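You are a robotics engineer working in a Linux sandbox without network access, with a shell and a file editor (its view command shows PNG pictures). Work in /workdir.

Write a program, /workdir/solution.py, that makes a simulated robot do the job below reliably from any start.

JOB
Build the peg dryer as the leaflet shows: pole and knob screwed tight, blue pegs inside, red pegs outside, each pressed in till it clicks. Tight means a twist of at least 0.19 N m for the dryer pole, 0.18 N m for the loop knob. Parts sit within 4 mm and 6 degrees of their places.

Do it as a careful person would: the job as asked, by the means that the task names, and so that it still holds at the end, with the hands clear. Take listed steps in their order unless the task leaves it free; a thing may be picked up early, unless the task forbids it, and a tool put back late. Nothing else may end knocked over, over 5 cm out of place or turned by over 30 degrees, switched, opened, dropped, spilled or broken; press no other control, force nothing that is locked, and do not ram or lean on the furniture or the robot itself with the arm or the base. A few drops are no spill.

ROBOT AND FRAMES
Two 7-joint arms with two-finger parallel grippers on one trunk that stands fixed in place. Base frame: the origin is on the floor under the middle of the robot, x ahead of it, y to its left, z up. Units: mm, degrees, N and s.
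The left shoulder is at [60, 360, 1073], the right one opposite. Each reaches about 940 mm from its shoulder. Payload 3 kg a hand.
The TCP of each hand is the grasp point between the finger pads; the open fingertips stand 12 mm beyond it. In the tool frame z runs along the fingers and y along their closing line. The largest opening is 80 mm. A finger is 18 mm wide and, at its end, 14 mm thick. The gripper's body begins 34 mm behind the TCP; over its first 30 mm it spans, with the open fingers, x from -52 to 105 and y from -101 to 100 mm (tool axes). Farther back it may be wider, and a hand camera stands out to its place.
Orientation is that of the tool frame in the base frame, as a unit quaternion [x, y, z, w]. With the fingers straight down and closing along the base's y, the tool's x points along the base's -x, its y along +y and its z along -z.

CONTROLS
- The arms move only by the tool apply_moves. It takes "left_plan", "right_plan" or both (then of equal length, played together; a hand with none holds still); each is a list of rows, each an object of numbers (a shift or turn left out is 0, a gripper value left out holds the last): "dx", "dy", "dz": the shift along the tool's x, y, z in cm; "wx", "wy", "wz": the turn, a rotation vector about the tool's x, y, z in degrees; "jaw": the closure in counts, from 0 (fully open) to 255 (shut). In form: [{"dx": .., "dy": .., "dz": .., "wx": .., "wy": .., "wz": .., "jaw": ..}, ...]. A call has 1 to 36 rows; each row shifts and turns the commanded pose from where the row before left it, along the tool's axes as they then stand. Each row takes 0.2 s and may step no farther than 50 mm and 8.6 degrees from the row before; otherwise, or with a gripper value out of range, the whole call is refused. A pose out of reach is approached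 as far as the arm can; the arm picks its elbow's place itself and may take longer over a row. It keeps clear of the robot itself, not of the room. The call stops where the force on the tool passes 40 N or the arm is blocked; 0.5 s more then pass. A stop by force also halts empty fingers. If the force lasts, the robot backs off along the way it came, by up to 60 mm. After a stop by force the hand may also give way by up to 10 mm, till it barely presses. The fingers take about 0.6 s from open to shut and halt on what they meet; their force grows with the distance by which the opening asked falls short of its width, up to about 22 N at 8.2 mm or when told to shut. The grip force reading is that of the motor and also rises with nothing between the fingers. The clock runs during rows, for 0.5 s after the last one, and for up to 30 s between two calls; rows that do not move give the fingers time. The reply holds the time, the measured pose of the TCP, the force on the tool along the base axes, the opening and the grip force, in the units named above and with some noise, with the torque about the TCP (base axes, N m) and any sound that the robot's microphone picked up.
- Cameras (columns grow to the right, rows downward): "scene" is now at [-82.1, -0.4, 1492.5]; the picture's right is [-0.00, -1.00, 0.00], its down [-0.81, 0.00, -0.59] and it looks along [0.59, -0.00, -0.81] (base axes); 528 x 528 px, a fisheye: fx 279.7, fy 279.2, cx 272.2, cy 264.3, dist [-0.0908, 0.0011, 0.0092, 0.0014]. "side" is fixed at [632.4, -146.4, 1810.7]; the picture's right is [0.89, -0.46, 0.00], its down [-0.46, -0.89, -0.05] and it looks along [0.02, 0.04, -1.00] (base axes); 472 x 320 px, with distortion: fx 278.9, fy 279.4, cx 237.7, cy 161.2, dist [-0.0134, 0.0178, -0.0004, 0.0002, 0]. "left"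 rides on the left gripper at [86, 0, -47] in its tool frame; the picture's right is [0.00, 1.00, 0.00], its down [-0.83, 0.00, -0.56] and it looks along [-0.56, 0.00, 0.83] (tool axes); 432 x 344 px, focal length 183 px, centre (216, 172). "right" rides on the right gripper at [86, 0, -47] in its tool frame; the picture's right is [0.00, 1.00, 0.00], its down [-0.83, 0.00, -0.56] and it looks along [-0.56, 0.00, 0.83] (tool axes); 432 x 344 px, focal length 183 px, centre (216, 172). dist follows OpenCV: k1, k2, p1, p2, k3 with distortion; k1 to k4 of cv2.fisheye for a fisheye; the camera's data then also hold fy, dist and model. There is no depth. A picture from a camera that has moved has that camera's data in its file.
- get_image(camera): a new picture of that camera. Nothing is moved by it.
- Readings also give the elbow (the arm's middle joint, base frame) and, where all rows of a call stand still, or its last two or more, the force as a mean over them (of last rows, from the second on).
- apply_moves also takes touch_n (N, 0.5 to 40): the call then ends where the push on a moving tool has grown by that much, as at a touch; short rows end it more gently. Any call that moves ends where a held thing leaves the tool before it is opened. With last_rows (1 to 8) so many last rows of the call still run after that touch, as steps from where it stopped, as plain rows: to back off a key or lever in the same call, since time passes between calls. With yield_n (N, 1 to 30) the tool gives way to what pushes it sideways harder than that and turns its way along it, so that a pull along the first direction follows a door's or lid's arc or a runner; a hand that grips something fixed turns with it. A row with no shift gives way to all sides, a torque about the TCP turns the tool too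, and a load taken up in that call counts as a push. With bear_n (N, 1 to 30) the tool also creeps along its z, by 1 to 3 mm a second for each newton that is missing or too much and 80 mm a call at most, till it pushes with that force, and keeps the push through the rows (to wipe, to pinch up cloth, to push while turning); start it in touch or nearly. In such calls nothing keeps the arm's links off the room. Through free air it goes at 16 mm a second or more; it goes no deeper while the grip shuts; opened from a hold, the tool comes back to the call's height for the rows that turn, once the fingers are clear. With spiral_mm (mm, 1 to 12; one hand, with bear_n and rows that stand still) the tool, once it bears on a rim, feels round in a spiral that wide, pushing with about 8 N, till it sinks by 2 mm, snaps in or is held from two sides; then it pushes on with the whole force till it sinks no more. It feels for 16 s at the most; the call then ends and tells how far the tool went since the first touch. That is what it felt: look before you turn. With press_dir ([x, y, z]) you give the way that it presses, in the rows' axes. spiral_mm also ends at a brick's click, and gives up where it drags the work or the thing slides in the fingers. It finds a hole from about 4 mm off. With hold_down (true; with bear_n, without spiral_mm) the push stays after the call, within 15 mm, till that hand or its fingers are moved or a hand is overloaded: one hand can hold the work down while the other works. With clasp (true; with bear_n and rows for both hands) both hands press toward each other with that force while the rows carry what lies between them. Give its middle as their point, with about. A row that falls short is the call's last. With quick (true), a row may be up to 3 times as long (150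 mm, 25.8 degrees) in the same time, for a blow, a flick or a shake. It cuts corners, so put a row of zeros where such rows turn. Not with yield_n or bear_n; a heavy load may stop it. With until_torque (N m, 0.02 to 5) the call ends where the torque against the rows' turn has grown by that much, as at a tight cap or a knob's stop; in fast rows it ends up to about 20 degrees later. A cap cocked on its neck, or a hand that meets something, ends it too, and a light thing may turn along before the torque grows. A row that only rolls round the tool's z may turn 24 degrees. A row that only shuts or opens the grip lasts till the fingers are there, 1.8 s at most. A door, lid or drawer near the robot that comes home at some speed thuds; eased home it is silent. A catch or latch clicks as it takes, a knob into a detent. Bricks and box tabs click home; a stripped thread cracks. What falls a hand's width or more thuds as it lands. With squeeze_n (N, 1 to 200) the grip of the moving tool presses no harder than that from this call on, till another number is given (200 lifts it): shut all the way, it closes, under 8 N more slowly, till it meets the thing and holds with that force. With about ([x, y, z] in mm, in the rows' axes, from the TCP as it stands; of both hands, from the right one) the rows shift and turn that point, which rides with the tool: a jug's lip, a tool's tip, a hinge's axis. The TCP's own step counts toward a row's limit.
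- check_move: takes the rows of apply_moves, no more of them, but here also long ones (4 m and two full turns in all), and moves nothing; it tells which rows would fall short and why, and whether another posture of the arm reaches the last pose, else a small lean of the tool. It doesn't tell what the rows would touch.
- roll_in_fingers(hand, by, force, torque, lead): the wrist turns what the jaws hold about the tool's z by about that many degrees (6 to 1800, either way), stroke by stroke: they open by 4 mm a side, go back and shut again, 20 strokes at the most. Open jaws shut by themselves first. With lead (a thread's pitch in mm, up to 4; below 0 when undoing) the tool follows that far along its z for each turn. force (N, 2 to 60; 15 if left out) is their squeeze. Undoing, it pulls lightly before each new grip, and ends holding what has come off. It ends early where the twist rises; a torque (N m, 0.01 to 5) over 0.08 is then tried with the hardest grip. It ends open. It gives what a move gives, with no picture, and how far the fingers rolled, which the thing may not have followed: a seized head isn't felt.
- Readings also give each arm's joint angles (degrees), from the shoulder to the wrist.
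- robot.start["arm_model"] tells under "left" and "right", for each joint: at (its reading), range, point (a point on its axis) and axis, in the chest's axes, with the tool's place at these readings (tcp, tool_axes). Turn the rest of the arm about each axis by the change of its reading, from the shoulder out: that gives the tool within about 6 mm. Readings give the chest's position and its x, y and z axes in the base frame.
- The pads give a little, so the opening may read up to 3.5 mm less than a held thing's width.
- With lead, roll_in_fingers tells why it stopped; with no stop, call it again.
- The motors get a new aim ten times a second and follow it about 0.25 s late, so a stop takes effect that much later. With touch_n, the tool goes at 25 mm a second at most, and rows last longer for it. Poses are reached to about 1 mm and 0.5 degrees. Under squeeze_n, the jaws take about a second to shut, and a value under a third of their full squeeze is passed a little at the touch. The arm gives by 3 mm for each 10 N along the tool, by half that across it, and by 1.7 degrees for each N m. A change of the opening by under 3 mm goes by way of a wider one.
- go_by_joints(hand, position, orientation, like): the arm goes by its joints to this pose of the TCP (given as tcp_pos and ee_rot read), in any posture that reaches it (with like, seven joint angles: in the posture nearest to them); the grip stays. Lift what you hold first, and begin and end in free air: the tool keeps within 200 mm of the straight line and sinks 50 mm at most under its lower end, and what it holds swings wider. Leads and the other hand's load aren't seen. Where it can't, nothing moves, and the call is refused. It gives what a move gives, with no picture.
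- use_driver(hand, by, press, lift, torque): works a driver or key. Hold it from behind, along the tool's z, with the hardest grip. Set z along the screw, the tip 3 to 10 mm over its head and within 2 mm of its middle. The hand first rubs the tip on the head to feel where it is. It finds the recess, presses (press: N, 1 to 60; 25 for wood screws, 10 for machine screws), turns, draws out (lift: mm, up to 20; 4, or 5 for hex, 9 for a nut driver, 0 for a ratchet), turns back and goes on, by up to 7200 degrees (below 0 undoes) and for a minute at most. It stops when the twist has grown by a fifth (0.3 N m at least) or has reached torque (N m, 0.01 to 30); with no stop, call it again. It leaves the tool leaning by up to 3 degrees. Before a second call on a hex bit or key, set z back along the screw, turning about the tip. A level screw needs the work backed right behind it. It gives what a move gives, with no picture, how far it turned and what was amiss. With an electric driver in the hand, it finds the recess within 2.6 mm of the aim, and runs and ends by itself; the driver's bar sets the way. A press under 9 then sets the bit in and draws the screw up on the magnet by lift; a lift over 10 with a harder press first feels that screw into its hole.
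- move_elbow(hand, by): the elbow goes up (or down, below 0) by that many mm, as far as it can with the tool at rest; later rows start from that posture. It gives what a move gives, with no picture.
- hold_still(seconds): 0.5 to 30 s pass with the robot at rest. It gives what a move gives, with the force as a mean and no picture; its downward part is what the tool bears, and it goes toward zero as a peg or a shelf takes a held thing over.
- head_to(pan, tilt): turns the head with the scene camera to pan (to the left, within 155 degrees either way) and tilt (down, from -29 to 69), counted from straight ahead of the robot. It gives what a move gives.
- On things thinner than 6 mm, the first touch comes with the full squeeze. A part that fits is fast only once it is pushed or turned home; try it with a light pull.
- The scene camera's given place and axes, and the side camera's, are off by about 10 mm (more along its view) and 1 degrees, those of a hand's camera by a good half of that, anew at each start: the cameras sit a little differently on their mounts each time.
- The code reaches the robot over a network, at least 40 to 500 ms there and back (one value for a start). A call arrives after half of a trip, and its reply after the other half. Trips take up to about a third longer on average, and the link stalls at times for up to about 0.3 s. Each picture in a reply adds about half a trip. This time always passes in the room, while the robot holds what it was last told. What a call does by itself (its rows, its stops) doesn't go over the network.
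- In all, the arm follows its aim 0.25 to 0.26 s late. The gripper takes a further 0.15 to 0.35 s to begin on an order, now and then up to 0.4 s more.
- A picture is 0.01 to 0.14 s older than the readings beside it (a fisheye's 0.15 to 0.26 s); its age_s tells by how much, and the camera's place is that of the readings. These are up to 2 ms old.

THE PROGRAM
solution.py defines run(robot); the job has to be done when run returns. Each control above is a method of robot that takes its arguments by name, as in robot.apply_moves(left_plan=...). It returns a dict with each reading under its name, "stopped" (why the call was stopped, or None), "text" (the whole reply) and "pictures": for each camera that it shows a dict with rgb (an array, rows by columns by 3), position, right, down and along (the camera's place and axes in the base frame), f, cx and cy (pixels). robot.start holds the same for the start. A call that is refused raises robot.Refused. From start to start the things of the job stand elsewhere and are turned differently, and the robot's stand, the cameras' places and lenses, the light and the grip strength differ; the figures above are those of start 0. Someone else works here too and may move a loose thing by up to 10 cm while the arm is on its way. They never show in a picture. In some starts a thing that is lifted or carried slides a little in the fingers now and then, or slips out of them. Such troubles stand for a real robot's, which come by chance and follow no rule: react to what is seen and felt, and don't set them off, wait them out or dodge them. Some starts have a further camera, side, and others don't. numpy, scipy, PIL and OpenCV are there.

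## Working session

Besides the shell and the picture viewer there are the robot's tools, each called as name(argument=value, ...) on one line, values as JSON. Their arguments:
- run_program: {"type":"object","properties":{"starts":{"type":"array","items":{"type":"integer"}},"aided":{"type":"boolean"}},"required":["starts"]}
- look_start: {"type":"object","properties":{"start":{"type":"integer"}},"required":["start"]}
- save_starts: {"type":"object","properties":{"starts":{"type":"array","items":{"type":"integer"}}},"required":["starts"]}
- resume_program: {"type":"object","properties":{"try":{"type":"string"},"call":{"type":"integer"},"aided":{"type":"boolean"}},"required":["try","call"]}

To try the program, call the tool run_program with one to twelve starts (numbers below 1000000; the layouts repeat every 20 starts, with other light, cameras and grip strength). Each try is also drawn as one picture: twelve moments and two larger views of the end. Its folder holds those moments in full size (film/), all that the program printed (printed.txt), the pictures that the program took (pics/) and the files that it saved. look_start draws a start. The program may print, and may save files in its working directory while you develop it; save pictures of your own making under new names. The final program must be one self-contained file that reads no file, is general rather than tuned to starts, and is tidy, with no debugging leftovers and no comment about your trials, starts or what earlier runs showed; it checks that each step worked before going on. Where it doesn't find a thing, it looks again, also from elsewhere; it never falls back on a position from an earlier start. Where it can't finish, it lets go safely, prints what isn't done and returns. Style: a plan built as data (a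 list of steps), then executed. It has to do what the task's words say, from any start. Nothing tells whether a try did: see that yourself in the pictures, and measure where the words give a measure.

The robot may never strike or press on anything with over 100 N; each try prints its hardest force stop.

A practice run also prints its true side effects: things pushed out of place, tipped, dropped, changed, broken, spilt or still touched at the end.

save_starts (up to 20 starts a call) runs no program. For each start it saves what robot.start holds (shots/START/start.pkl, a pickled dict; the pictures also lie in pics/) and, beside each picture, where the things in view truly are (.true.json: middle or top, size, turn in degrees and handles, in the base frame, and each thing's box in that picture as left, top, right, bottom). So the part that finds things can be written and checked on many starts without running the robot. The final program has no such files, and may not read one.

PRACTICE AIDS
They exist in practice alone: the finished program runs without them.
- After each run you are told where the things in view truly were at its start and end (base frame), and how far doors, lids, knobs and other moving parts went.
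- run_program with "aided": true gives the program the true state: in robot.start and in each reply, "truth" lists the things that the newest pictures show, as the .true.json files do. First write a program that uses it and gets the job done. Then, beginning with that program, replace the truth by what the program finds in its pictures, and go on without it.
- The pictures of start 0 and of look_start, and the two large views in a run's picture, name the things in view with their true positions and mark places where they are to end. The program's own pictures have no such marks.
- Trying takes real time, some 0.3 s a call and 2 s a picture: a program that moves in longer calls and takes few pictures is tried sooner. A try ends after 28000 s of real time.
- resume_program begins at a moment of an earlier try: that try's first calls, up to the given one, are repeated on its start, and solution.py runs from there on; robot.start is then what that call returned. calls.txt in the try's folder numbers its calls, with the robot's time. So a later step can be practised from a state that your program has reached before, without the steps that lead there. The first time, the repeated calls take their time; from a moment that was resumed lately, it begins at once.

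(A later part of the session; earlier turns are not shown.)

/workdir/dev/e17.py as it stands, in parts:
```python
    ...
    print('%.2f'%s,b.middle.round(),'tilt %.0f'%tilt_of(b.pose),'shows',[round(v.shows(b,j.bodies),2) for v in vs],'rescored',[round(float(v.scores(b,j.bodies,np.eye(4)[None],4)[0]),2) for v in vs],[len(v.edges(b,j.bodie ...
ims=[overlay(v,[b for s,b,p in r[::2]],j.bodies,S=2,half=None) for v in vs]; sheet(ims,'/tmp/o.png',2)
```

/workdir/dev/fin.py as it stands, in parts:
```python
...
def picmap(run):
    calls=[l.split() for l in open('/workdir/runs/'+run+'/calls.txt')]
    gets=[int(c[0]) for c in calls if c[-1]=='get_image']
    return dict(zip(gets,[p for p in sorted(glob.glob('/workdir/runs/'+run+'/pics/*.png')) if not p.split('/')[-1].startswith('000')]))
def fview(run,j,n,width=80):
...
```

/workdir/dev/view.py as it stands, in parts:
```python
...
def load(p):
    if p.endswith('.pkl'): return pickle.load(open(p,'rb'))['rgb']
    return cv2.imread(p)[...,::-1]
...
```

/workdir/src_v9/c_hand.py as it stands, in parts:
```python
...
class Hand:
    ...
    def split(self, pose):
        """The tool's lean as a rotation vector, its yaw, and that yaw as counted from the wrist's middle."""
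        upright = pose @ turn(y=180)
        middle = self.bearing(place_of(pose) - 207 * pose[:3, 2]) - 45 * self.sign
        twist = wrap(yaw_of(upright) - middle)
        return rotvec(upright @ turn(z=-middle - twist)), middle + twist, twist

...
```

View /workdir/runs/035_start128/film.png

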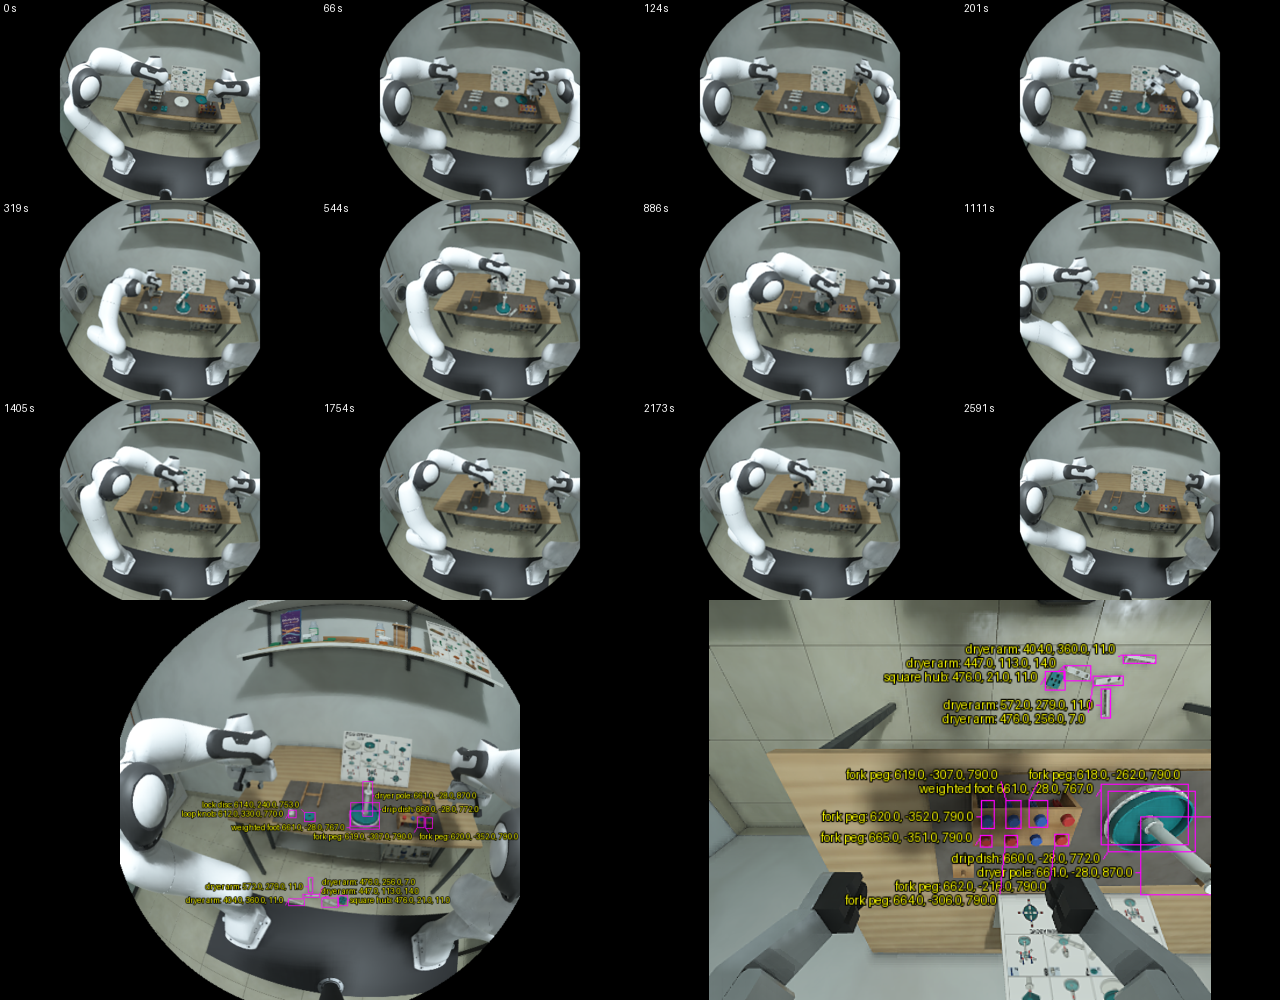

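```bash
cd /workdir; sed -n '120,260p' runs/035_start128/calls.txt | awk '{printf "%s:%s:%s  ", $1,$2,substr($4,1,5)} END{print ""}'; ls runs/035_start128/pics | head -20; cat runs/035_start128/pics/$(ls runs/035_start128/pics | grep json | sed -n 30p); cat dev/off.py; cat dev/wrap.py
```

```text
120:262.9:apply  121:265.1:apply  122:265.2:get_i  123:270.1:apply  124:270.3:get_i  125:273.9:apply  126:274.0:get_i  127:276.6:apply  128:281.0:apply  129:281.2:get_i  130:285.3:apply  131:287.9:apply  132:288.1:get_i  133:291.4:apply  134:291.6:get_i  135:295.1:apply  136:295.3:get_i  137:297.6:apply  138:302.5:apply  139:302.6:get_i  140:306.8:apply  141:309.4:apply  142:309.6:get_i  143:310.9:move_  144:315.1:apply  145:315.2:get_i  146:319.0:apply  147:319.1:get_i  148:321.5:apply  149:326.5:apply  150:326.6:get_i  151:329.8:apply  152:332.7:apply  153:335.2:apply  154:335.3:get_i  155:341.6:apply  156:341.8:get_i  157:345.4:apply  158:345.5:get_i  159:348.1:apply  160:349.7:apply  161:349.9:get_i  162:354.2:apply  163:356.9:apply  164:362.1:apply  165:362.2:get_i  166:365.2:apply  167:365.4:get_i  168:368.6:apply  169:368.8:get_i  170:372.4:apply  171:372.6:get_i  172:397.1:apply  173:397.3:get_i  174:401.3:apply  175:401.4:get_i  176:403.6:apply  177:409.8:apply  178:409.9:get_i  179:411.7:apply  180:416.0:apply  181:416.1:get_i  182:419.9:apply  183:420.1:get_i  184:424.0:apply  185:424.2:get_i  186:429.4:apply  187:429.5:get_i  188:431.4:apply  189:437.0:apply  190:437.1:get_i  191:441.9:apply  192:444.5:apply  193:450.4:apply  194:450.5:get_i  195:451.6:move_  196:454.6:apply  197:454.7:get_i  198:457.9:apply  199:458.1:get_i  200:461.7:apply  201:461.8:get_i  202:486.5:apply  203:486.6:get_i  204:490.4:apply  205:490.5:get_i  206:494.5:apply  207:494.6:get_i  208:499.5:apply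  209:499.6:get_i  210:503.4:apply  211:503.6:get_i  212:506.1:apply  213:511.7:apply  214:511.9:get_i  215:513.7:apply  216:513.8:get_i  217:515.6:apply  218:515.8:get_i  219:517.9:apply  220:518.0:get_i  221:522.7:apply  222:524.9:apply  223:525.0:get_i  224:528.6:apply  225:528.8:get_i  226:532.5:apply  227:532.7:get_i  228:535.8:apply  229:539.5:apply  230:539.9:get_i  231:543.6:apply  232:543.8:get_i  233:547.7:apply  234:547.9:get_i  235:554.8:apply  236:555.0:get_i  237:556.9:apply  238:557.1:get_i  239:590.8:apply  240:590.9:get_i  241:601.0:apply  242:601.1:get_i  243:604.9:apply  244:605.0:get_i  245:609.0:apply  246:609.1:get_i  247:612.4:apply  248:612.5:get_i  249:616.7:apply  250:616.8:get_i  251:618.7:apply  252:620.7:apply  253:628.4:apply  254:630.9:apply  255:633.4:apply  256:638.7:apply  257:638.9:get_i  258:642.6:apply  259:642.8:get_i  260:646.7:apply  
000_left.json
000_left.png
000_right.json
000_right.png
000_scene.json
000_scene.png
000_side.json
000_side.png
005_left.json
005_left.png
007_left.json
007_left.png
010_left.json
010_left.png
012_left.json
012_left.png
015_left.json
015_left.png
017_left.json
017_left.png
{"position": [913.8, -390.4, 971.7], "right": [0.0018, -1.0, -0.0027], "down": [-0.8272, -0.003, 0.5619], "along": [-0.5619, 0.0013, -0.8272], "f": 182.9, "cx": 216.0, "cy": 172.0, "age_s": 0.057}"""offline helpers"""
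import sys,pickle,time,glob
src=''.join(open(f).read() for f in sorted(glob.glob('/workdir/src/[a-y]_*.py')))
exec(compile(src,'src','exec'))
np.set_printoptions(precision=2,suppress=True,linewidth=200)
class Dummy:
    def __init__(s): s.mount=np.eye(4)
def oldview(path,hand,side):
    d=pickle.load(open(path,'rb')); st=d['state']
    T=np.eye(4); u,_,vt=np.linalg.svd(np.array([d['right'],d['down'],d['along']]).T); T[:3,:3]=u@vt; T[:3,3]=d['position']
    tool=np.eye(4); tool[:3,:3]=Rotation.from_quat(st[side+'_ee_rot']).as_matrix(); tool[:3,3]=st[side+'_tcp_pos']
    v=View(hand,d,T,[Body('gripper',tool,gripper_shape(st[side+'_width']))]); v.raw=d['rgb']; v.truth=d['truth']; v.name=path.split('/')[-1]; v.tool=tool; v.width=st[side+'_width']
    return v
def overlay(v,bodies,others=(),S=4,half=60,centre=None,reach=1.5):
    ss=[s for s in (v.sight(b,list(others)+list(bodies),reach) for b in bodies) if s]
    raw=getattr(v,'raw',None); raw=v.rgb.astype(np.uint8) if raw is None else raw
    if half is None: im=raw; o=np.zeros(2)
    else:
        uv=np.vstack([v.project(moved(s.body.pose,s.points)) for s in ss]) if ss else np.array([[216,172.]])
        c=np.round((uv.max(0)+uv.min(0))/2 if centre is None else centre)
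        im=cv2.getRectSubPix(raw,(2*half+1,2*half+1),(float(c[0]),float(c[1]))); o=c-half
    im=cv2.resize(im,None,fx=S,fy=S,interpolation=cv2.INTER_CUBIC)
    for s in ss:
        uv=v.project(moved(s.body.pose,s.points)); e=misses(s)
        for q,m,w in zip((uv-o+.5)*S-.5,e,s.weights):
            cv2.circle(im,(int(round(q[0]*16)),int(round(q[1]*16))),int(16*(1.0 if S>2.5 else .6)),(0,255,0) if w>.1 and abs(m)<.5 else (255,255,0) if w>.1 else (255,0,255),-1,cv2.LINE_AA,4)
    im=np.ascontiguousarray(im[::-1,::-1]); cv2.putText(im,getattr(v,'name',''),(5,15),0,.5,(255,255,0),1)
    return im
def sheet(ims,out,cols=3):
    ims=list(ims)
    while len(ims)%cols: ims.append(ims[0]*0)
    cv2.imwrite(out,np.vstack([np.hstack(ims[i:i+cols]) for i in range(0,len(ims),cols)])[...,::-1])
def show(T): return np.r_[place_of(T),rotvec(T)]
def ring_stats(views,body,others=(),reach=1.5):
    """mean radial residual (mm) per ring/flank of a round body"""
    acc={}
    for v in views:
        s=v.sight(body,others,reach)
        if not s: continue
        P=s.points; r=np.hypot(P[:,0],P[:,1]); e=misses(s); W=moved(body.pose,P)
        er=(P*[1,1,0]/r[:,None])@body.pose[:3,:3].T
        dr=((v.project(W+er*.1)-v.project(W))*s.normals).sum(1)*10; dz=((v.project(W+body.pose[:3,2]*.1)-v.project(W))*s.normals).sum(1)*10
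        zs={z for so in body.shape.solids if hasattr(so,'z') for z in so.z}
        for p,rr,a,b,c,w in zip(P,r,dr,dz,e,s.weights):
            acc.setdefault((round(rr,1),round(p[2],1) if round(p[2],3) in zs else -1),[]).append((a,b,c,w))
    for k in sorted(acc):
        A=np.array(acc[k]); w=A[:,3].copy()
        if w.sum()<4: continue
        x=np.zeros(2)
        for _ in range(5):
            ww=w/(1+((A[:,2]+A[:,:2]@x)/.4)**2); x=-np.linalg.solve((A[:,:2].T*ww)@A[:,:2]+np.eye(2)*.05,(A[:,:2].T*ww)@A[:,2])
        print('  r %5.1f z %5.1f n %4d w %.2f  dr %5.2f dz %5.2f  mad %.2f'%(*k,len(A),w.mean(),*x,np.median(np.abs(A[:,2]+A[:,:2]@x)[w>.1])))


# ======================= development wrapper (not part of the final program) =======================
import pickle as _pk, time as _tm, traceback as _tb, base64 as _b64, zlib as _zl
np.set_printoptions(precision=2, suppress=True, linewidth=220)
_S = dict(n=0, t=0.0, job=None, views=[], cpu=_tm.process_time(), truth=None)
def _show(T): return np.r_[place_of(T), rotvec(T)]
def _dump(b): return (b.kind, b.pose.copy(), None)
def _state(job):
    return dict(table=job.table, tables=dict(job.tables), loose=[_dump(b) for b in job.loose], homes=[_dump(b) for b in job.homes], spot=job.spot,
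                built={k: _dump(b) for k, b in job.built.items()}, tight=set(job.fast), side=job.hand.side if job.hand else None,
                hands={s: dict(mount=h.mount.copy(), offset=h.offset.copy(), aim=h.aim.copy(), pose=h.pose.copy(), width=h.width, hold=h.hold, gripped=h.gripped,
                               grasp=tuple(h.grasp) if h.grasp else None, load=_dump(h.load) if h.load else None) for s, h in job.hands.items()})
def _body(d): return Body(d[0], d[1])
def _restore(job, st):
    job.table, job.tables, job.fast, job.spot = st['table'], dict(st['tables']), set(st['tight']), st.get('spot', WORK_SPOT)
    job.loose = [_body(d) for d in st.get('homes', [])]; job.place_fixtures()
    job.loose = [_body(d) for d in st['loose']]; job.built = {k: _body(d) for k, d in st['built'].items()}
    for s, h in job.hands.items():
        d = st['hands'][s]
        for k in ('mount', 'offset', 'aim', 'pose', 'width', 'hold', 'gripped'): setattr(h, k, d[k])
        h.load = _body(d['load']) if d['load'] else None
        g = d.get('grasp') or (0, np.eye(4), h.width + 1); h.grasp = Grasp(*g) if len(g) == 5 else Grasp(g[0], g[1], g[1], g[2], opening_for(g[2]))
    job.hand = job.user = job.hands[st['side']] if st['side'] else None
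def _flush():
    for rec in _S['views']:
        rec['after'] = _state(_S['job']); _pk.dump(rec, open('v%04d.pkl' % rec['n'], 'wb'))
    _S['views'] = []
def _swivel(r, side):
    h = _S['job'].hands[side]; T = shift(*r[side + '_tcp_pos']); T[:3, :3] = Rotation.from_quat(r[side + '_ee_rot']).as_matrix()
    a = h.wrist(T) - h.shoulder; a /= norm(a); e = np.array(r[side + '_elbow']) - h.shoulder; e -= a * (e @ a)
    return np.degrees(np.arcsin(e @ np.cross([0, 0, 1], a) / norm(e) / norm(a[:2])))
class _Robot:
    def __init__(s, r): s._r = r; s.start = r.start; s.Refused = r.Refused
    def __getattr__(s, name):
        def call(**k):
            _flush(); _S['n'] += 1
            r = getattr(s._r, name)(**k)
            _S['t'] = r.get('time', _S['t'])
            if name == 'get_image' and k['camera'] in ('left', 'right'):
                pic = dict(r['pictures'][k['camera']]); pic['rgb'] = cv2.imencode('.png', np.asarray(pic['rgb']))[1].tobytes()
                _S['views'].append(dict(n=_S['n'], side=k['camera'], pic=pic, truth=r.get('truth'), before=_state(_S['job']))); _S['truth'] = r.get('truth')
                print('  #%d look %s' % (_S['n'], k['camera']))
            elif name in ('apply_moves', 'move_elbow'):
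                side = k.get('hand') or ('left' if 'left_plan' in k else 'right')
                ex = [l[:160] for l in r['text'].split('\n') if not l.startswith(('time', 'left_', 'right_', 'chest', 'head pan', 'left joints', 'right joints', 'stops so far')) and 'as much as was asked' not in l and l.strip()]
                T = np.eye(4); T[:3, :3] = Rotation.from_quat(r[side + '_ee_rot']).as_matrix(); T = T @ turn(y=180)
                print('  #%d t%.0f %s%s%s' % (_S['n'], _S['t'], side[0].upper(), len(k[side + '_plan']) if side + '_plan' in k else 'ELBOW', ' TOUCH' if r['stopped'] else ''), r[side + '_tcp_pos'], 'yaw %.0f tilt %.1f' % (yaw_of(T), tilt_of(T)),
                      'F', r[side + '_ft_force'], 'T', r[side + '_torque'], 'w', r[side + '_width'], 'q7 %.0f' % r[side + '_joint angles'][6], 'sw %.0f' % _swivel(r, side), ('>> ' + ' | '.join(ex)) if ex else '')
            return r
        return call
_NAMES = {'foot': 'weighted foot', 'dish': 'drip dish', 'pole': 'dryer pole', 'hub': 'square hub', 'arm': 'dryer arm', 'disc': 'lock disc', 'knob': 'loop knob', 'blue peg': 'fork peg', 'red peg': 'fork peg'}
def _vs(b):
    c = [t for t in _S['truth'] or [] if t['name'] == _NAMES.get(b.kind)]
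    if not c: return ''
    t = min(c, key=lambda t: norm(b.middle - t['centre']))
    return '(est-true %s tilt %s)' % (np.round(b.middle - t['centre'], 1), t['tilt'])
def _yaws(): return 'YAWS ' + ' '.join('%s %s' % (t['name'].split()[-1], t.get('turn', t.get('yaw'))) for t in _S['truth'] or [] if t['name'].split()[-1] in ('foot', 'pole', 'knob', 'hub'))
def _after(cls, name, fn):
    old = getattr(cls, name) if cls else globals()[name]
    def new(*a, **k):
        t = _tm.process_time(); _S['scans'] = _S['scans'][-6:]; r = old(*a, **k); fn(r, _tm.process_time() - t, *a, **k); return r
    setattr(cls, name, new) if cls else globals().__setitem__(name, new)
_S['scans'] = []; _S['fits'] = []; _S['support'] = {}
def _fitlog(r, dt, *a, **k): _S['support'] = {b.kind[:4]: round(float(v), 2) for b, v in r.items()}; _S['fits'] = _S['fits'][-1:] + [round(float(list(r.values())[0]), 2)]
def _desc(b): return '%s %s tilt %.0f' % (b.kind, np.round(b.middle), tilt_of(b.pose))
_after(Freedom, 'scan', lambda r, dt, f, *a, **k: _S['scans'].append((round(float(r), 2), f.used.copy())))
_after(None, 'fit', _fitlog)
_after(None, 'search', lambda r, dt, v, kind, *a, **k: print('    search %s %.1fs' % (kind, dt), ['%.2f@%d,%d,%d' % (s, *b.middle) for s, b in r[:7]]))
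_after(None, 'polish', lambda r, dt, v, g, o, level: r[0] > 0.6 and print('    polish %.2f' % r[0], 'level' if level else 'free', _desc(r[1]), _vs(r[1])))
_after(Bench, 'identify', lambda r, dt, j, v, kind, near: print('    identify %.1fs %.2f' % (dt, r[0]), (_desc(r[1]) + ' ' + _vs(r[1])) if r[1] else 'nothing'))
_after(None, 'fit_mount', lambda r, dt, v, bodies, o: print('    mount %.1fs' % dt, _show(v[0].hand.mount), 'rise %.2f' % r[0], 'doubtful', [_desc(b) for b in r[1]], 'offset', v[0].hand.offset, len(v), _S['support'], *['\n       %s %s %s' % (b.kind, _show(b.pose)[[0, 1, 2, 5]], _vs(b)) for b in bodies]))
_after(Bench, 'locate', lambda r, dt, j, p, *a: print('    locate %s moved %.2f scores' % (p.kind, r), _S['scans'][-4][0], _S['scans'][-1][0], 'any', _S['scans'][-2][0], 'supports', _S['fits'], _show(p.pose)[[0, 1, 2, 5]], _vs(p)))
_after(Bench, 'check_load', lambda r, dt, j, v: print('    load', r, 'scores', _S['scans'][-3][0], _S['scans'][-1][0], 'supports', _S['fits'], _S['scans'][-1][1][[0, 2, 4]], 'SLID' if j.hand.gripped is j.hand.hold else '', 'hold-anchor', _show(j.hand.hold @ inv(j.hand.gripped)), _vs(v.load), '%.1fs' % dt))
_after(Bench, 'track_dryer', lambda r, dt, j, *a, **k: print('    dryer %.1fs table %.2f' % (dt, j.table), _S['support'], ' '.join('%s%s' % (n[0] + n[-1], np.round(np.r_[place_of(b.pose), yaw_of(b.pose), tilt_of(b.pose)], 1)[:2 if n in ('foot', 'dish', 'pole') else 5]) for n, b in j.built.items() if n in ('foot', 'pole', 'hub')), _vs(j.built.get('pole', j.built['foot'])), _yaws()))
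_after(Bench, 'height_in', lambda r, dt, j, seat, v: print('    seated', seat.name, r, 'score %.2f' % _S['scans'][-1][0], _S['scans'][-1][1], _vs(j.built[seat.name])))
_after(Job, 'lower', lambda r, dt, j, place: print('    lowered', j.hand.load.kind, 'off', place_of(j.hand.load.pose) - place_of(place.pose)))
_after(Route, 'plain', lambda r, dt, c, m: (dt > 1.5 or not r) and print('    route plain %d %.1fs' % (m, dt), r and len(r)))
_after(Route, 'winding', lambda r, dt, c, m: print('    route winding %.1fs' % dt, r and len(r)))
_after(Job, 'carry_dryer', lambda r, dt, j, spot: print('    carried dryer to', spot, j.built['foot'].middle))
_after(Job, 'plan', lambda r, dt, j, parts, seat: print('    plan %.1fs' % dt, r and '%s %s cost %.0f width %.0f yaw %.0f lean %.0f' % (_desc(r[1]), r[0].side, r[2].cost, r[2].width, r[0].yaw(r[1].pose @ r[2].pose), lean_of(r[1].pose @ r[2].pose))))
_after(Job, 'place_for_load', lambda r, dt, j, *a: r and r.settled is not None and print('    resting place %.1fs' % dt, _desc(j.hand.load.copy(r.pose)), 'lean %.0f' % lean_of(r.pose @ inv(j.hand.hold))))
_init = Job.__init__
def _newinit(j, robot): _init(j, robot); _S['job'] = j
Job.__init__ = _newinit
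_attempt = attempt
def attempt(job, robot, step):
    i = next((i for i, s in enumerate(PLAN) if s is step), -1)
    _pk.dump(dict(state=_state(job), n=_S['n'], step=i), open('s%02d.pkl' % i, 'wb'))
    print('== STEP %d %s (call %d, t %.0f, cpu %.0f)' % (i, step.title, _S['n'], _S['t'], _tm.process_time() - _S['cpu']))
    if i == _STOP: raise SystemExit
    return _attempt(job, robot, step)
_run = run
def run(robot):
    try:
        if _RESUME:
            d = _pk.loads(_zl.decompress(_b64.b64decode(_RESUME))); r = _Robot(robot)
            r.start = d['start']; job = Job(r); _restore(job, d['state']); _S['n'] = d['n']
            for step in PLAN[d['step']:]:
                if not attempt(job, r, step): print('FAILED'); break
        else: _run(_Robot(robot))
    except SystemExit: pass
    except Exception: print(_tb.format_exc())
    _flush(); print('== END t %.0f cpu %.0f' % (_S['t'], _tm.process_time() - _S['cpu']))
```

```bash
cd /workdir; cat > dev/pics.py <<'E'
"""pics.py run first last [cols] [scale]: sheet of the pictures of a final-build run"""
import sys,glob,json,cv2,numpy as np
run=sys.argv[1]; a,b=int(sys.argv[2]),int(sys.argv[3]); cols=int(sys.argv[4]) if len(sys.argv)>4 else 4; S=float(sys.argv[5]) if len(sys.argv)>5 else 1
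calls=[l.split() for l in open('runs/'+run+'/calls.txt')]; gets=[int(c[0]) for c in calls if c[-1]=='get_image']
m=dict(zip(gets,[p for p in sorted(glob.glob('runs/'+run+'/pics/*.png')) if not p.split('/')[-1].startswith('000')]))
ims=[]
for n,p in m.items():
    if a<=n<=b:
        im=np.ascontiguousarray(cv2.resize(cv2.imread(p),None,fx=S,fy=S,interpolation=cv2.INTER_CUBIC)[::-1,::-1]); d=json.load(open(p[:-3]+'json'))
        cv2.putText(im,'%d %s %s'%(n,p.split('_')[-1][0],[int(x) for x in d['position']]),(4,14),0,.5,(0,255,255),1); ims.append(im)
while len(ims)%cols: ims.append(ims[0]*0)
cv2.imwrite('/tmp/o.png',np.vstack([np.hstack(ims[i:i+cols]) for i in range(0,len(ims),cols)]))
E
python3 dev/pics.py 035_start128 154 190 4
```

```text
(no output)
```

View /tmp/o.png

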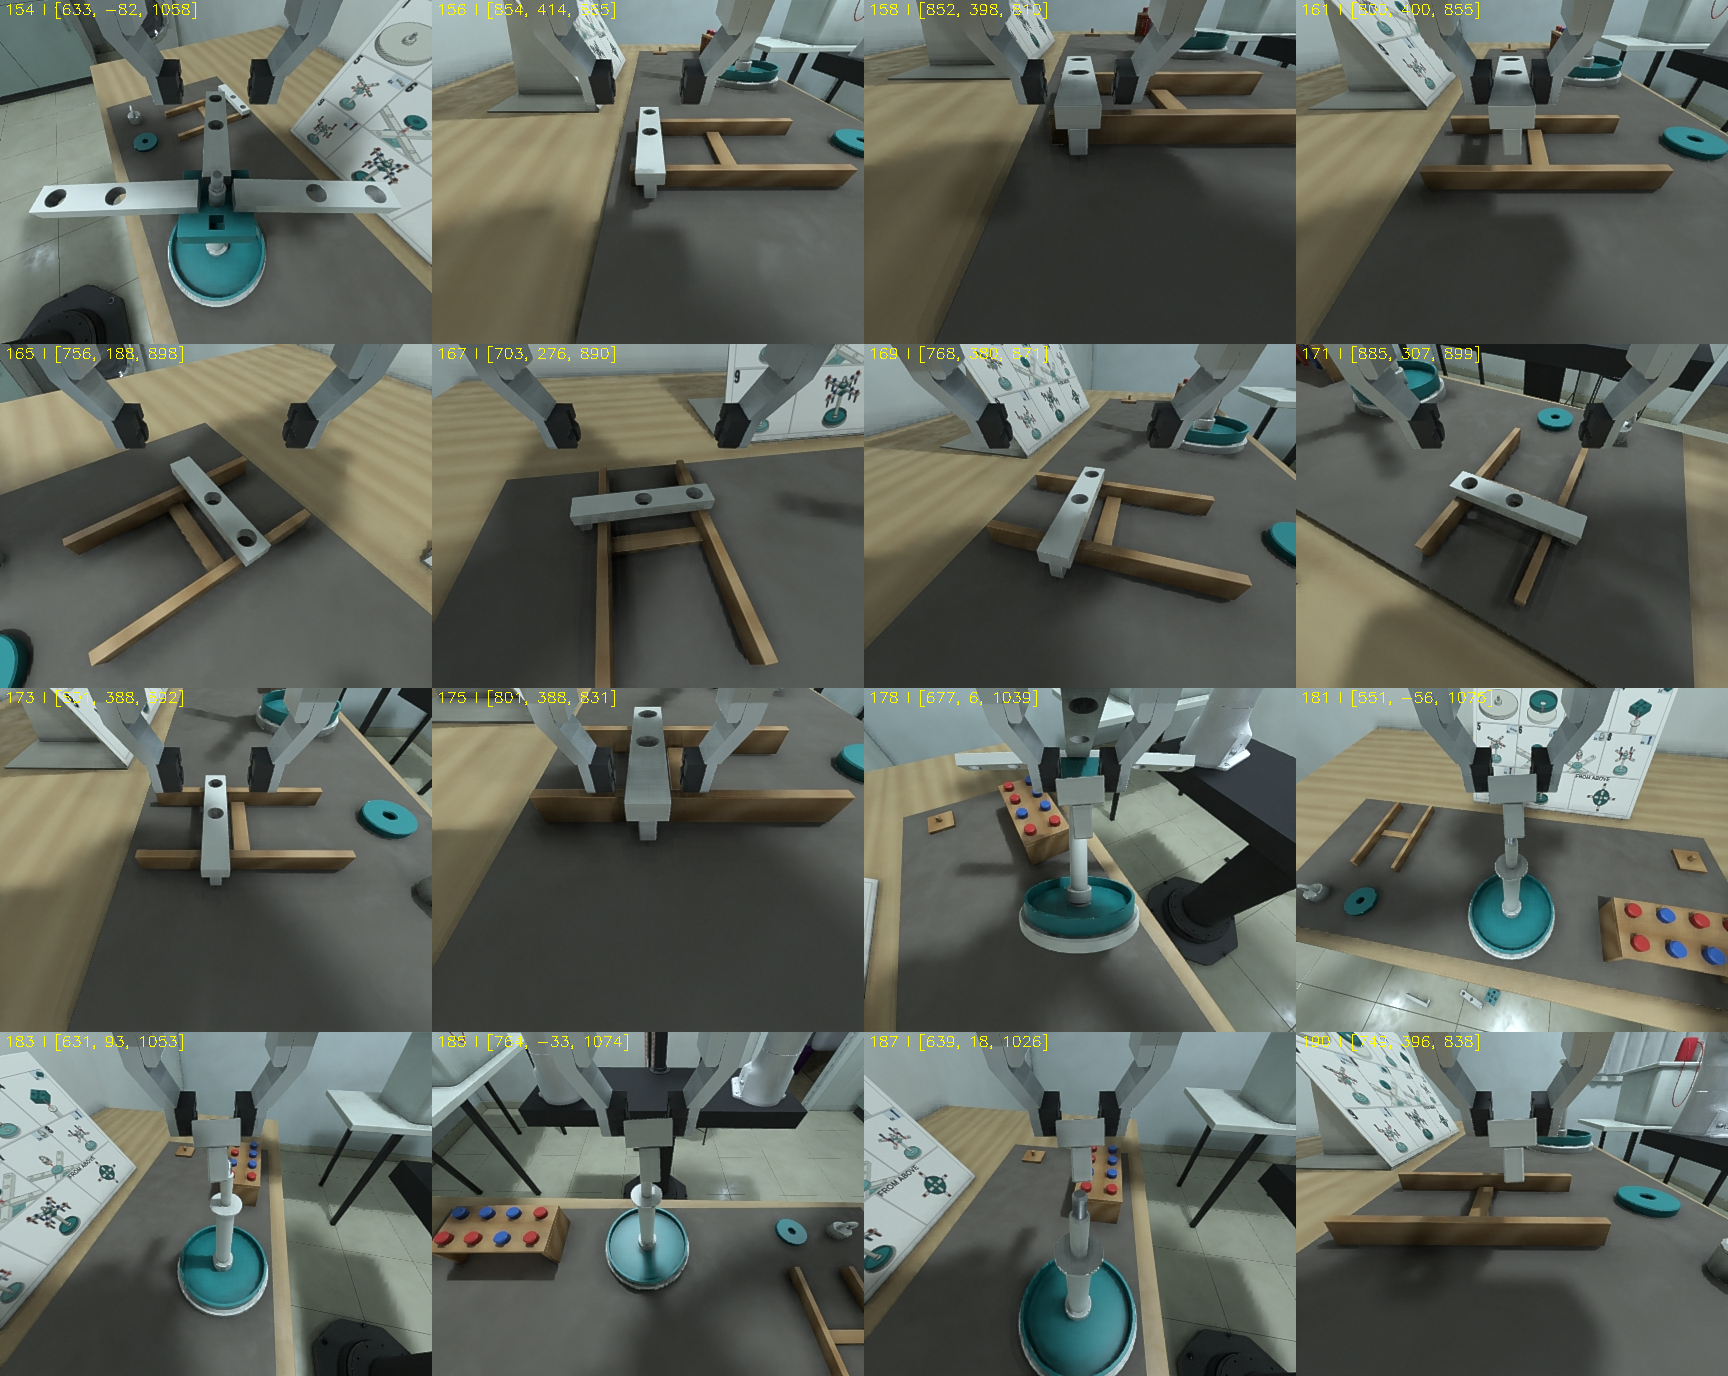

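```bash
cd /workdir; awk '{printf "%s:%d:%s ", $1,$2,substr($4,1,1)} END{print ""}' runs/035_start131/calls.txt | cut -c1-9000
```

```text
1:2:a 2:3:a 3:5:a 4:5:g 5:7:a 6:7:g 7:21:a 8:21:g 9:25:a 10:25:g 11:28:a 12:28:g 13:32:a 14:32:g 15:33:m 16:35:a 17:35:g 18:38:a 19:38:g 20:42:m 21:48:a 22:50:a 23:50:g 24:52:a 25:52:g 26:58:a 27:58:g 28:62:a 29:62:g 30:64:a 31:64:g 32:68:a 33:68:g 34:70:a 35:70:g 36:73:a 37:74:g 38:81:m 39:83:a 40:83:g 41:87:a 42:87:g 43:90:a 44:92:a 45:92:g 46:95:a 47:97:a 48:97:g 49:99:a 50:100:g 51:103:a 52:103:g 53:105:a 54:110:a 55:110:g 56:114:a 57:117:a 58:117:g 59:121:a 60:121:g 61:125:a 62:125:g 63:127:a 64:131:a 65:134:a 66:141:a 67:141:g 68:144:a 69:144:g 70:149:a 71:149:g 72:155:a 73:155:g 74:158:a 75:158:g 76:162:a 77:162:g 78:165:a 79:165:g 80:175:m 81:180:a 82:180:g 83:182:a 84:182:g 85:199:a 86:199:g 87:202:a 88:202:g 89:205:a 90:206:g 91:217:a 92:217:g 93:221:a 94:221:g 95:223:a 96:224:m 97:230:a 98:230:g 99:234:a 100:237:a 101:242:a 102:242:g 103:244:m 104:246:a 105:246:g 106:250:a 107:250:g 108:253:a 109:253:g 110:269:a 111:269:g 112:273:a 113:273:g 114:275:a 115:280:a 116:280:g 117:284:a 118:287:a 119:288:m 120:291:a 121:291:g 122:294:a 123:294:g 124:297:a 125:297:g 126:301:a 127:301:g 128:310:a 129:310:g 130:313:a 131:313:g 132:315:a 133:321:a 134:321:g 135:325:a 136:333:a 137:334:a 138:335:a 139:337:a 140:337:g 141:345:a 142:346:g 143:349:a 144:349:g 145:351:a 146:355:a 147:359:a 148:359:g 149:361:a 150:364:a 151:369:a 152:369:g 153:371:a 154:374:a 155:377:a 156:377:g 157:384:a 158:384:g 159:387:a 160:387:g 161:389:a 162:392:a 163:393:a 164:394:g 165:395:a 166:396:a 167:398:a 168:398:g 169:400:a 170:401:a 171:404:a 172:410:a 173:413:a 174:413:g 175:417:a 176:417:g 177:418:m 178:422:a 179:422:g 180:424:m 181:427:a 182:427:g 183:431:a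 184:431:g 185:433:a 186:434:a 187:437:a 188:443:a 189:443:g 190:447:a 191:447:g 192:451:a 193:451:g 194:458:a 195:458:g 196:461:a 197:461:g 198:464:a 199:465:g 200:468:a 201:468:g 202:479:a 203:479:g 204:483:a 205:483:g 206:485:a 207:489:a 208:489:g 209:496:a 210:499:a 211:499:g 212:503:a 213:504:g 214:507:a 215:510:a 216:513:a 217:513:g 218:517:a 219:517:g 220:521:a 221:521:g 222:530:a 223:530:g 224:533:a 225:536:a 226:536:g 227:540:a 228:540:g 229:544:a 230:544:g 231:551:a 232:551:g 233:554:a 234:554:g 235:557:a 236:557:g 237:561:a 238:561:g 239:591:a 240:591:g 241:595:a 242:595:g 243:597:a 244:602:a 245:602:g 246:606:a 247:609:a 248:609:g 249:612:a 250:612:g 251:616:a 252:616:g 253:618:a 254:623:a 255:623:g 256:627:a 257:629:a 258:630:g 259:634:a 260:634:g 261:637:a 262:637:g 263:640:a 264:642:a 265:645:a 266:648:a 267:648:g 268:651:a 269:652:g 270:655:a 271:656:g 272:663:a 273:663:g 274:666:a 275:666:g 276:669:a 277:670:g 278:673:a 279:673:g 280:699:a 281:699:g 282:703:a 283:703:g 284:705:a 285:709:a 286:709:g 287:714:a 288:716:a 289:716:g 290:720:a 291:720:g 292:724:a 293:724:g 294:727:a 295:729:a 296:729:g 297:733:a 298:735:a 299:736:m 300:739:a 301:739:g 302:742:a 303:742:g 304:745:a 305:745:g 306:749:a 307:749:g 308:772:a 309:772:g 310:776:a 311:776:g 312:778:a 313:781:a 314:783:a 315:787:a 316:787:g 317:791:a 318:791:g 319:795:a 320:795:g 321:804:a 322:804:g 323:807:a 324:807:g 325:810:a 326:810:g 327:813:a 328:814:g 329:834:m 330:838:a 331:838:g 332:842:a 333:842:g 334:844:a 335:851:a 336:851:g 337:855:a 338:857:a 339:857:g 340:860:a 341:860:g 342:864:a 343:864:g 344:868:a 345:868:g 346:871:a 347:877:a 348:877:g 349:881:a 350:881:g 351:885:a 352:885:g 353:892:a 354:892:g 355:903:a 356:903:g 357:905:a 358:905:g 359:939:a 360:939:g 361:944:a 362:944:g 363:962:a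 364:962:g 365:966:a 366:966:g 367:970:a 368:970:g 369:973:a 370:973:g 371:977:a 372:977:g 373:979:a 374:981:a 375:982:a 376:984:a 377:986:a 378:991:a 379:991:g 380:995:a 381:995:g 382:999:a 383:999:g 384:1007:a 385:1007:g 386:1011:a 387:1011:g 388:1015:a 389:1015:g 390:1018:a 391:1018:g 392:1022:a 393:1022:g 394:1024:a 395:1026:a 396:1031:a 397:1034:a 398:1036:a 399:1041:a 400:1041:g 401:1045:a 402:1045:g 403:1049:a 404:1049:g 405:1054:a 406:1060:a 407:1060:g 408:1063:a 409:1063:g 410:1067:a 411:1067:g 412:1071:a 413:1071:g 414:1074:a 415:1074:g 416:1076:a 417:1078:a 418:1083:a 419:1085:a 420:1088:a 421:1092:a 422:1093:g 423:1096:a 424:1096:g 425:1100:a 426:1100:g 427:1108:a 428:1109:g 429:1112:a 430:1112:g 431:1116:a 432:1116:g 433:1119:a 434:1119:g 435:1123:a 436:1124:g 437:1125:a 438:1127:a 439:1132:a 440:1135:a 441:1137:a 442:1142:a 443:1142:g 444:1146:a 445:1146:g 446:1150:a 447:1150:g 448:1155:a 449:1160:a 450:1160:g 451:1164:a 452:1164:g 453:1168:a 454:1168:g 455:1171:a 456:1172:g 457:1175:a 458:1175:g 459:1177:a 460:1179:a 461:1184:a 462:1186:a 463:1188:a 464:1193:a 465:1193:g 466:1197:a 467:1197:g 468:1201:a 469:1201:g 470:1209:a 471:1210:g 472:1213:a 473:1213:g 474:1217:a 475:1217:g 476:1221:a 477:1221:g 478:1225:a 479:1225:g 480:1226:a 481:1228:a 482:1233:a 483:1235:a 484:1238:a 485:1243:a 486:1243:g 487:1247:a 488:1247:g 489:1251:a 490:1251:g 491:1256:a 492:1262:a 493:1262:g 494:1266:a 495:1266:g 496:1270:a 497:1270:g 498:1273:a 499:1273:g 500:1277:a 501:1278:g 502:1279:a 503:1281:a 504:1286:a 505:1288:a 506:1291:a 507:1296:a 508:1296:g 509:1300:a 510:1300:g 511:1303:a 512:1304:g 513:1312:a 514:1312:g 515:1316:a 516:1316:g 517:1320:a 518:1320:g 519:1323:a 520:1323:g 521:1327:a 522:1327:g 523:1329:a 524:1331:a 525:1336:a 526:1338:a 527:1341:a 528:1346:a 529:1346:g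 530:1350:a 531:1350:g 532:1354:a 533:1354:g 534:1359:a 535:1364:a 536:1365:g 537:1368:a 538:1368:g 539:1372:a 540:1372:g 541:1375:a 542:1376:g 543:1379:a 544:1379:g 545:1381:a 546:1383:a 547:1388:a 548:1390:a 549:1393:a 550:1398:a 551:1398:g 552:1401:a 553:1402:g 554:1405:a 555:1406:g 556:1414:a 557:1414:g 558:1418:a 559:1418:g 560:1422:a 561:1422:g 562:1425:a 563:1425:g 564:1429:a 565:1429:g 566:1431:a 567:1433:a 568:1438:a 569:1441:a 570:1443:a 571:1448:a 572:1448:g 573:1452:a 574:1452:g 575:1456:a 576:1456:g 577:1461:a 578:1467:a 579:1467:g 580:1470:a 581:1470:g 582:1474:a 583:1474:g 584:1478:a 585:1478:g 586:1482:a 587:1482:g 588:1484:a 589:1486:a 590:1490:a 591:1493:a 592:1495:a 593:1500:a 594:1500:g 595:1504:a 596:1504:g 597:1508:a 598:1508:g 599:1516:a 600:1516:g 601:1520:a 602:1520:g 603:1524:a 604:1524:g 605:1528:a 606:1528:g 607:1531:a 608:1532:g 609:1533:a 610:1535:a 611:1540:a 612:1543:a 613:1545:a 614:1550:a 615:1550:g 616:1554:a 617:1554:g 618:1558:a 619:1558:g 620:1563:a 621:1569:a 622:1569:g 623:1572:a 624:1573:g 625:1576:a 626:1577:g 627:1580:a 628:1580:g 629:1584:a 630:1584:g 631:1586:a 632:1588:a 633:1592:a 634:1595:a 635:1597:a 636:1602:a 637:1602:g 638:1606:a 639:1606:g 640:1610:a 641:1610:g 642:1619:a 643:1619:g 644:1622:a 645:1622:g 646:1626:a 647:1626:g 648:1630:a 649:1630:g 650:1634:a 651:1634:g 652:1636:a 653:1638:a 654:1642:a 655:1645:a 656:1647:a 657:1652:a 658:1653:g 659:1656:a 660:1656:g 661:1660:a 662:1660:g 663:1665:a 664:1671:a 665:1671:g 666:1673:m 667:1677:a 668:1677:g 669:1681:a 670:1681:g 671:1684:a 672:1684:g 673:1688:a 674:1688:g 675:1690:a 676:1692:a 677:1696:a 678:1699:a 679:1701:a 680:1706:a 681:1706:g 682:1710:a 683:1710:g 684:1714:a 685:1714:g 686:1722:a 687:1722:g 688:1726:a 689:1726:g 690:1730:a 691:1730:g 692:1733:a 693:1733:g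 694:1737:a 695:1737:g 696:1739:a 697:1741:a 698:1746:a 699:1749:a 700:1751:a 701:1756:a 702:1756:g 703:1760:a 704:1760:g 705:1764:a 706:1764:g 707:1769:a 708:1774:a 
```

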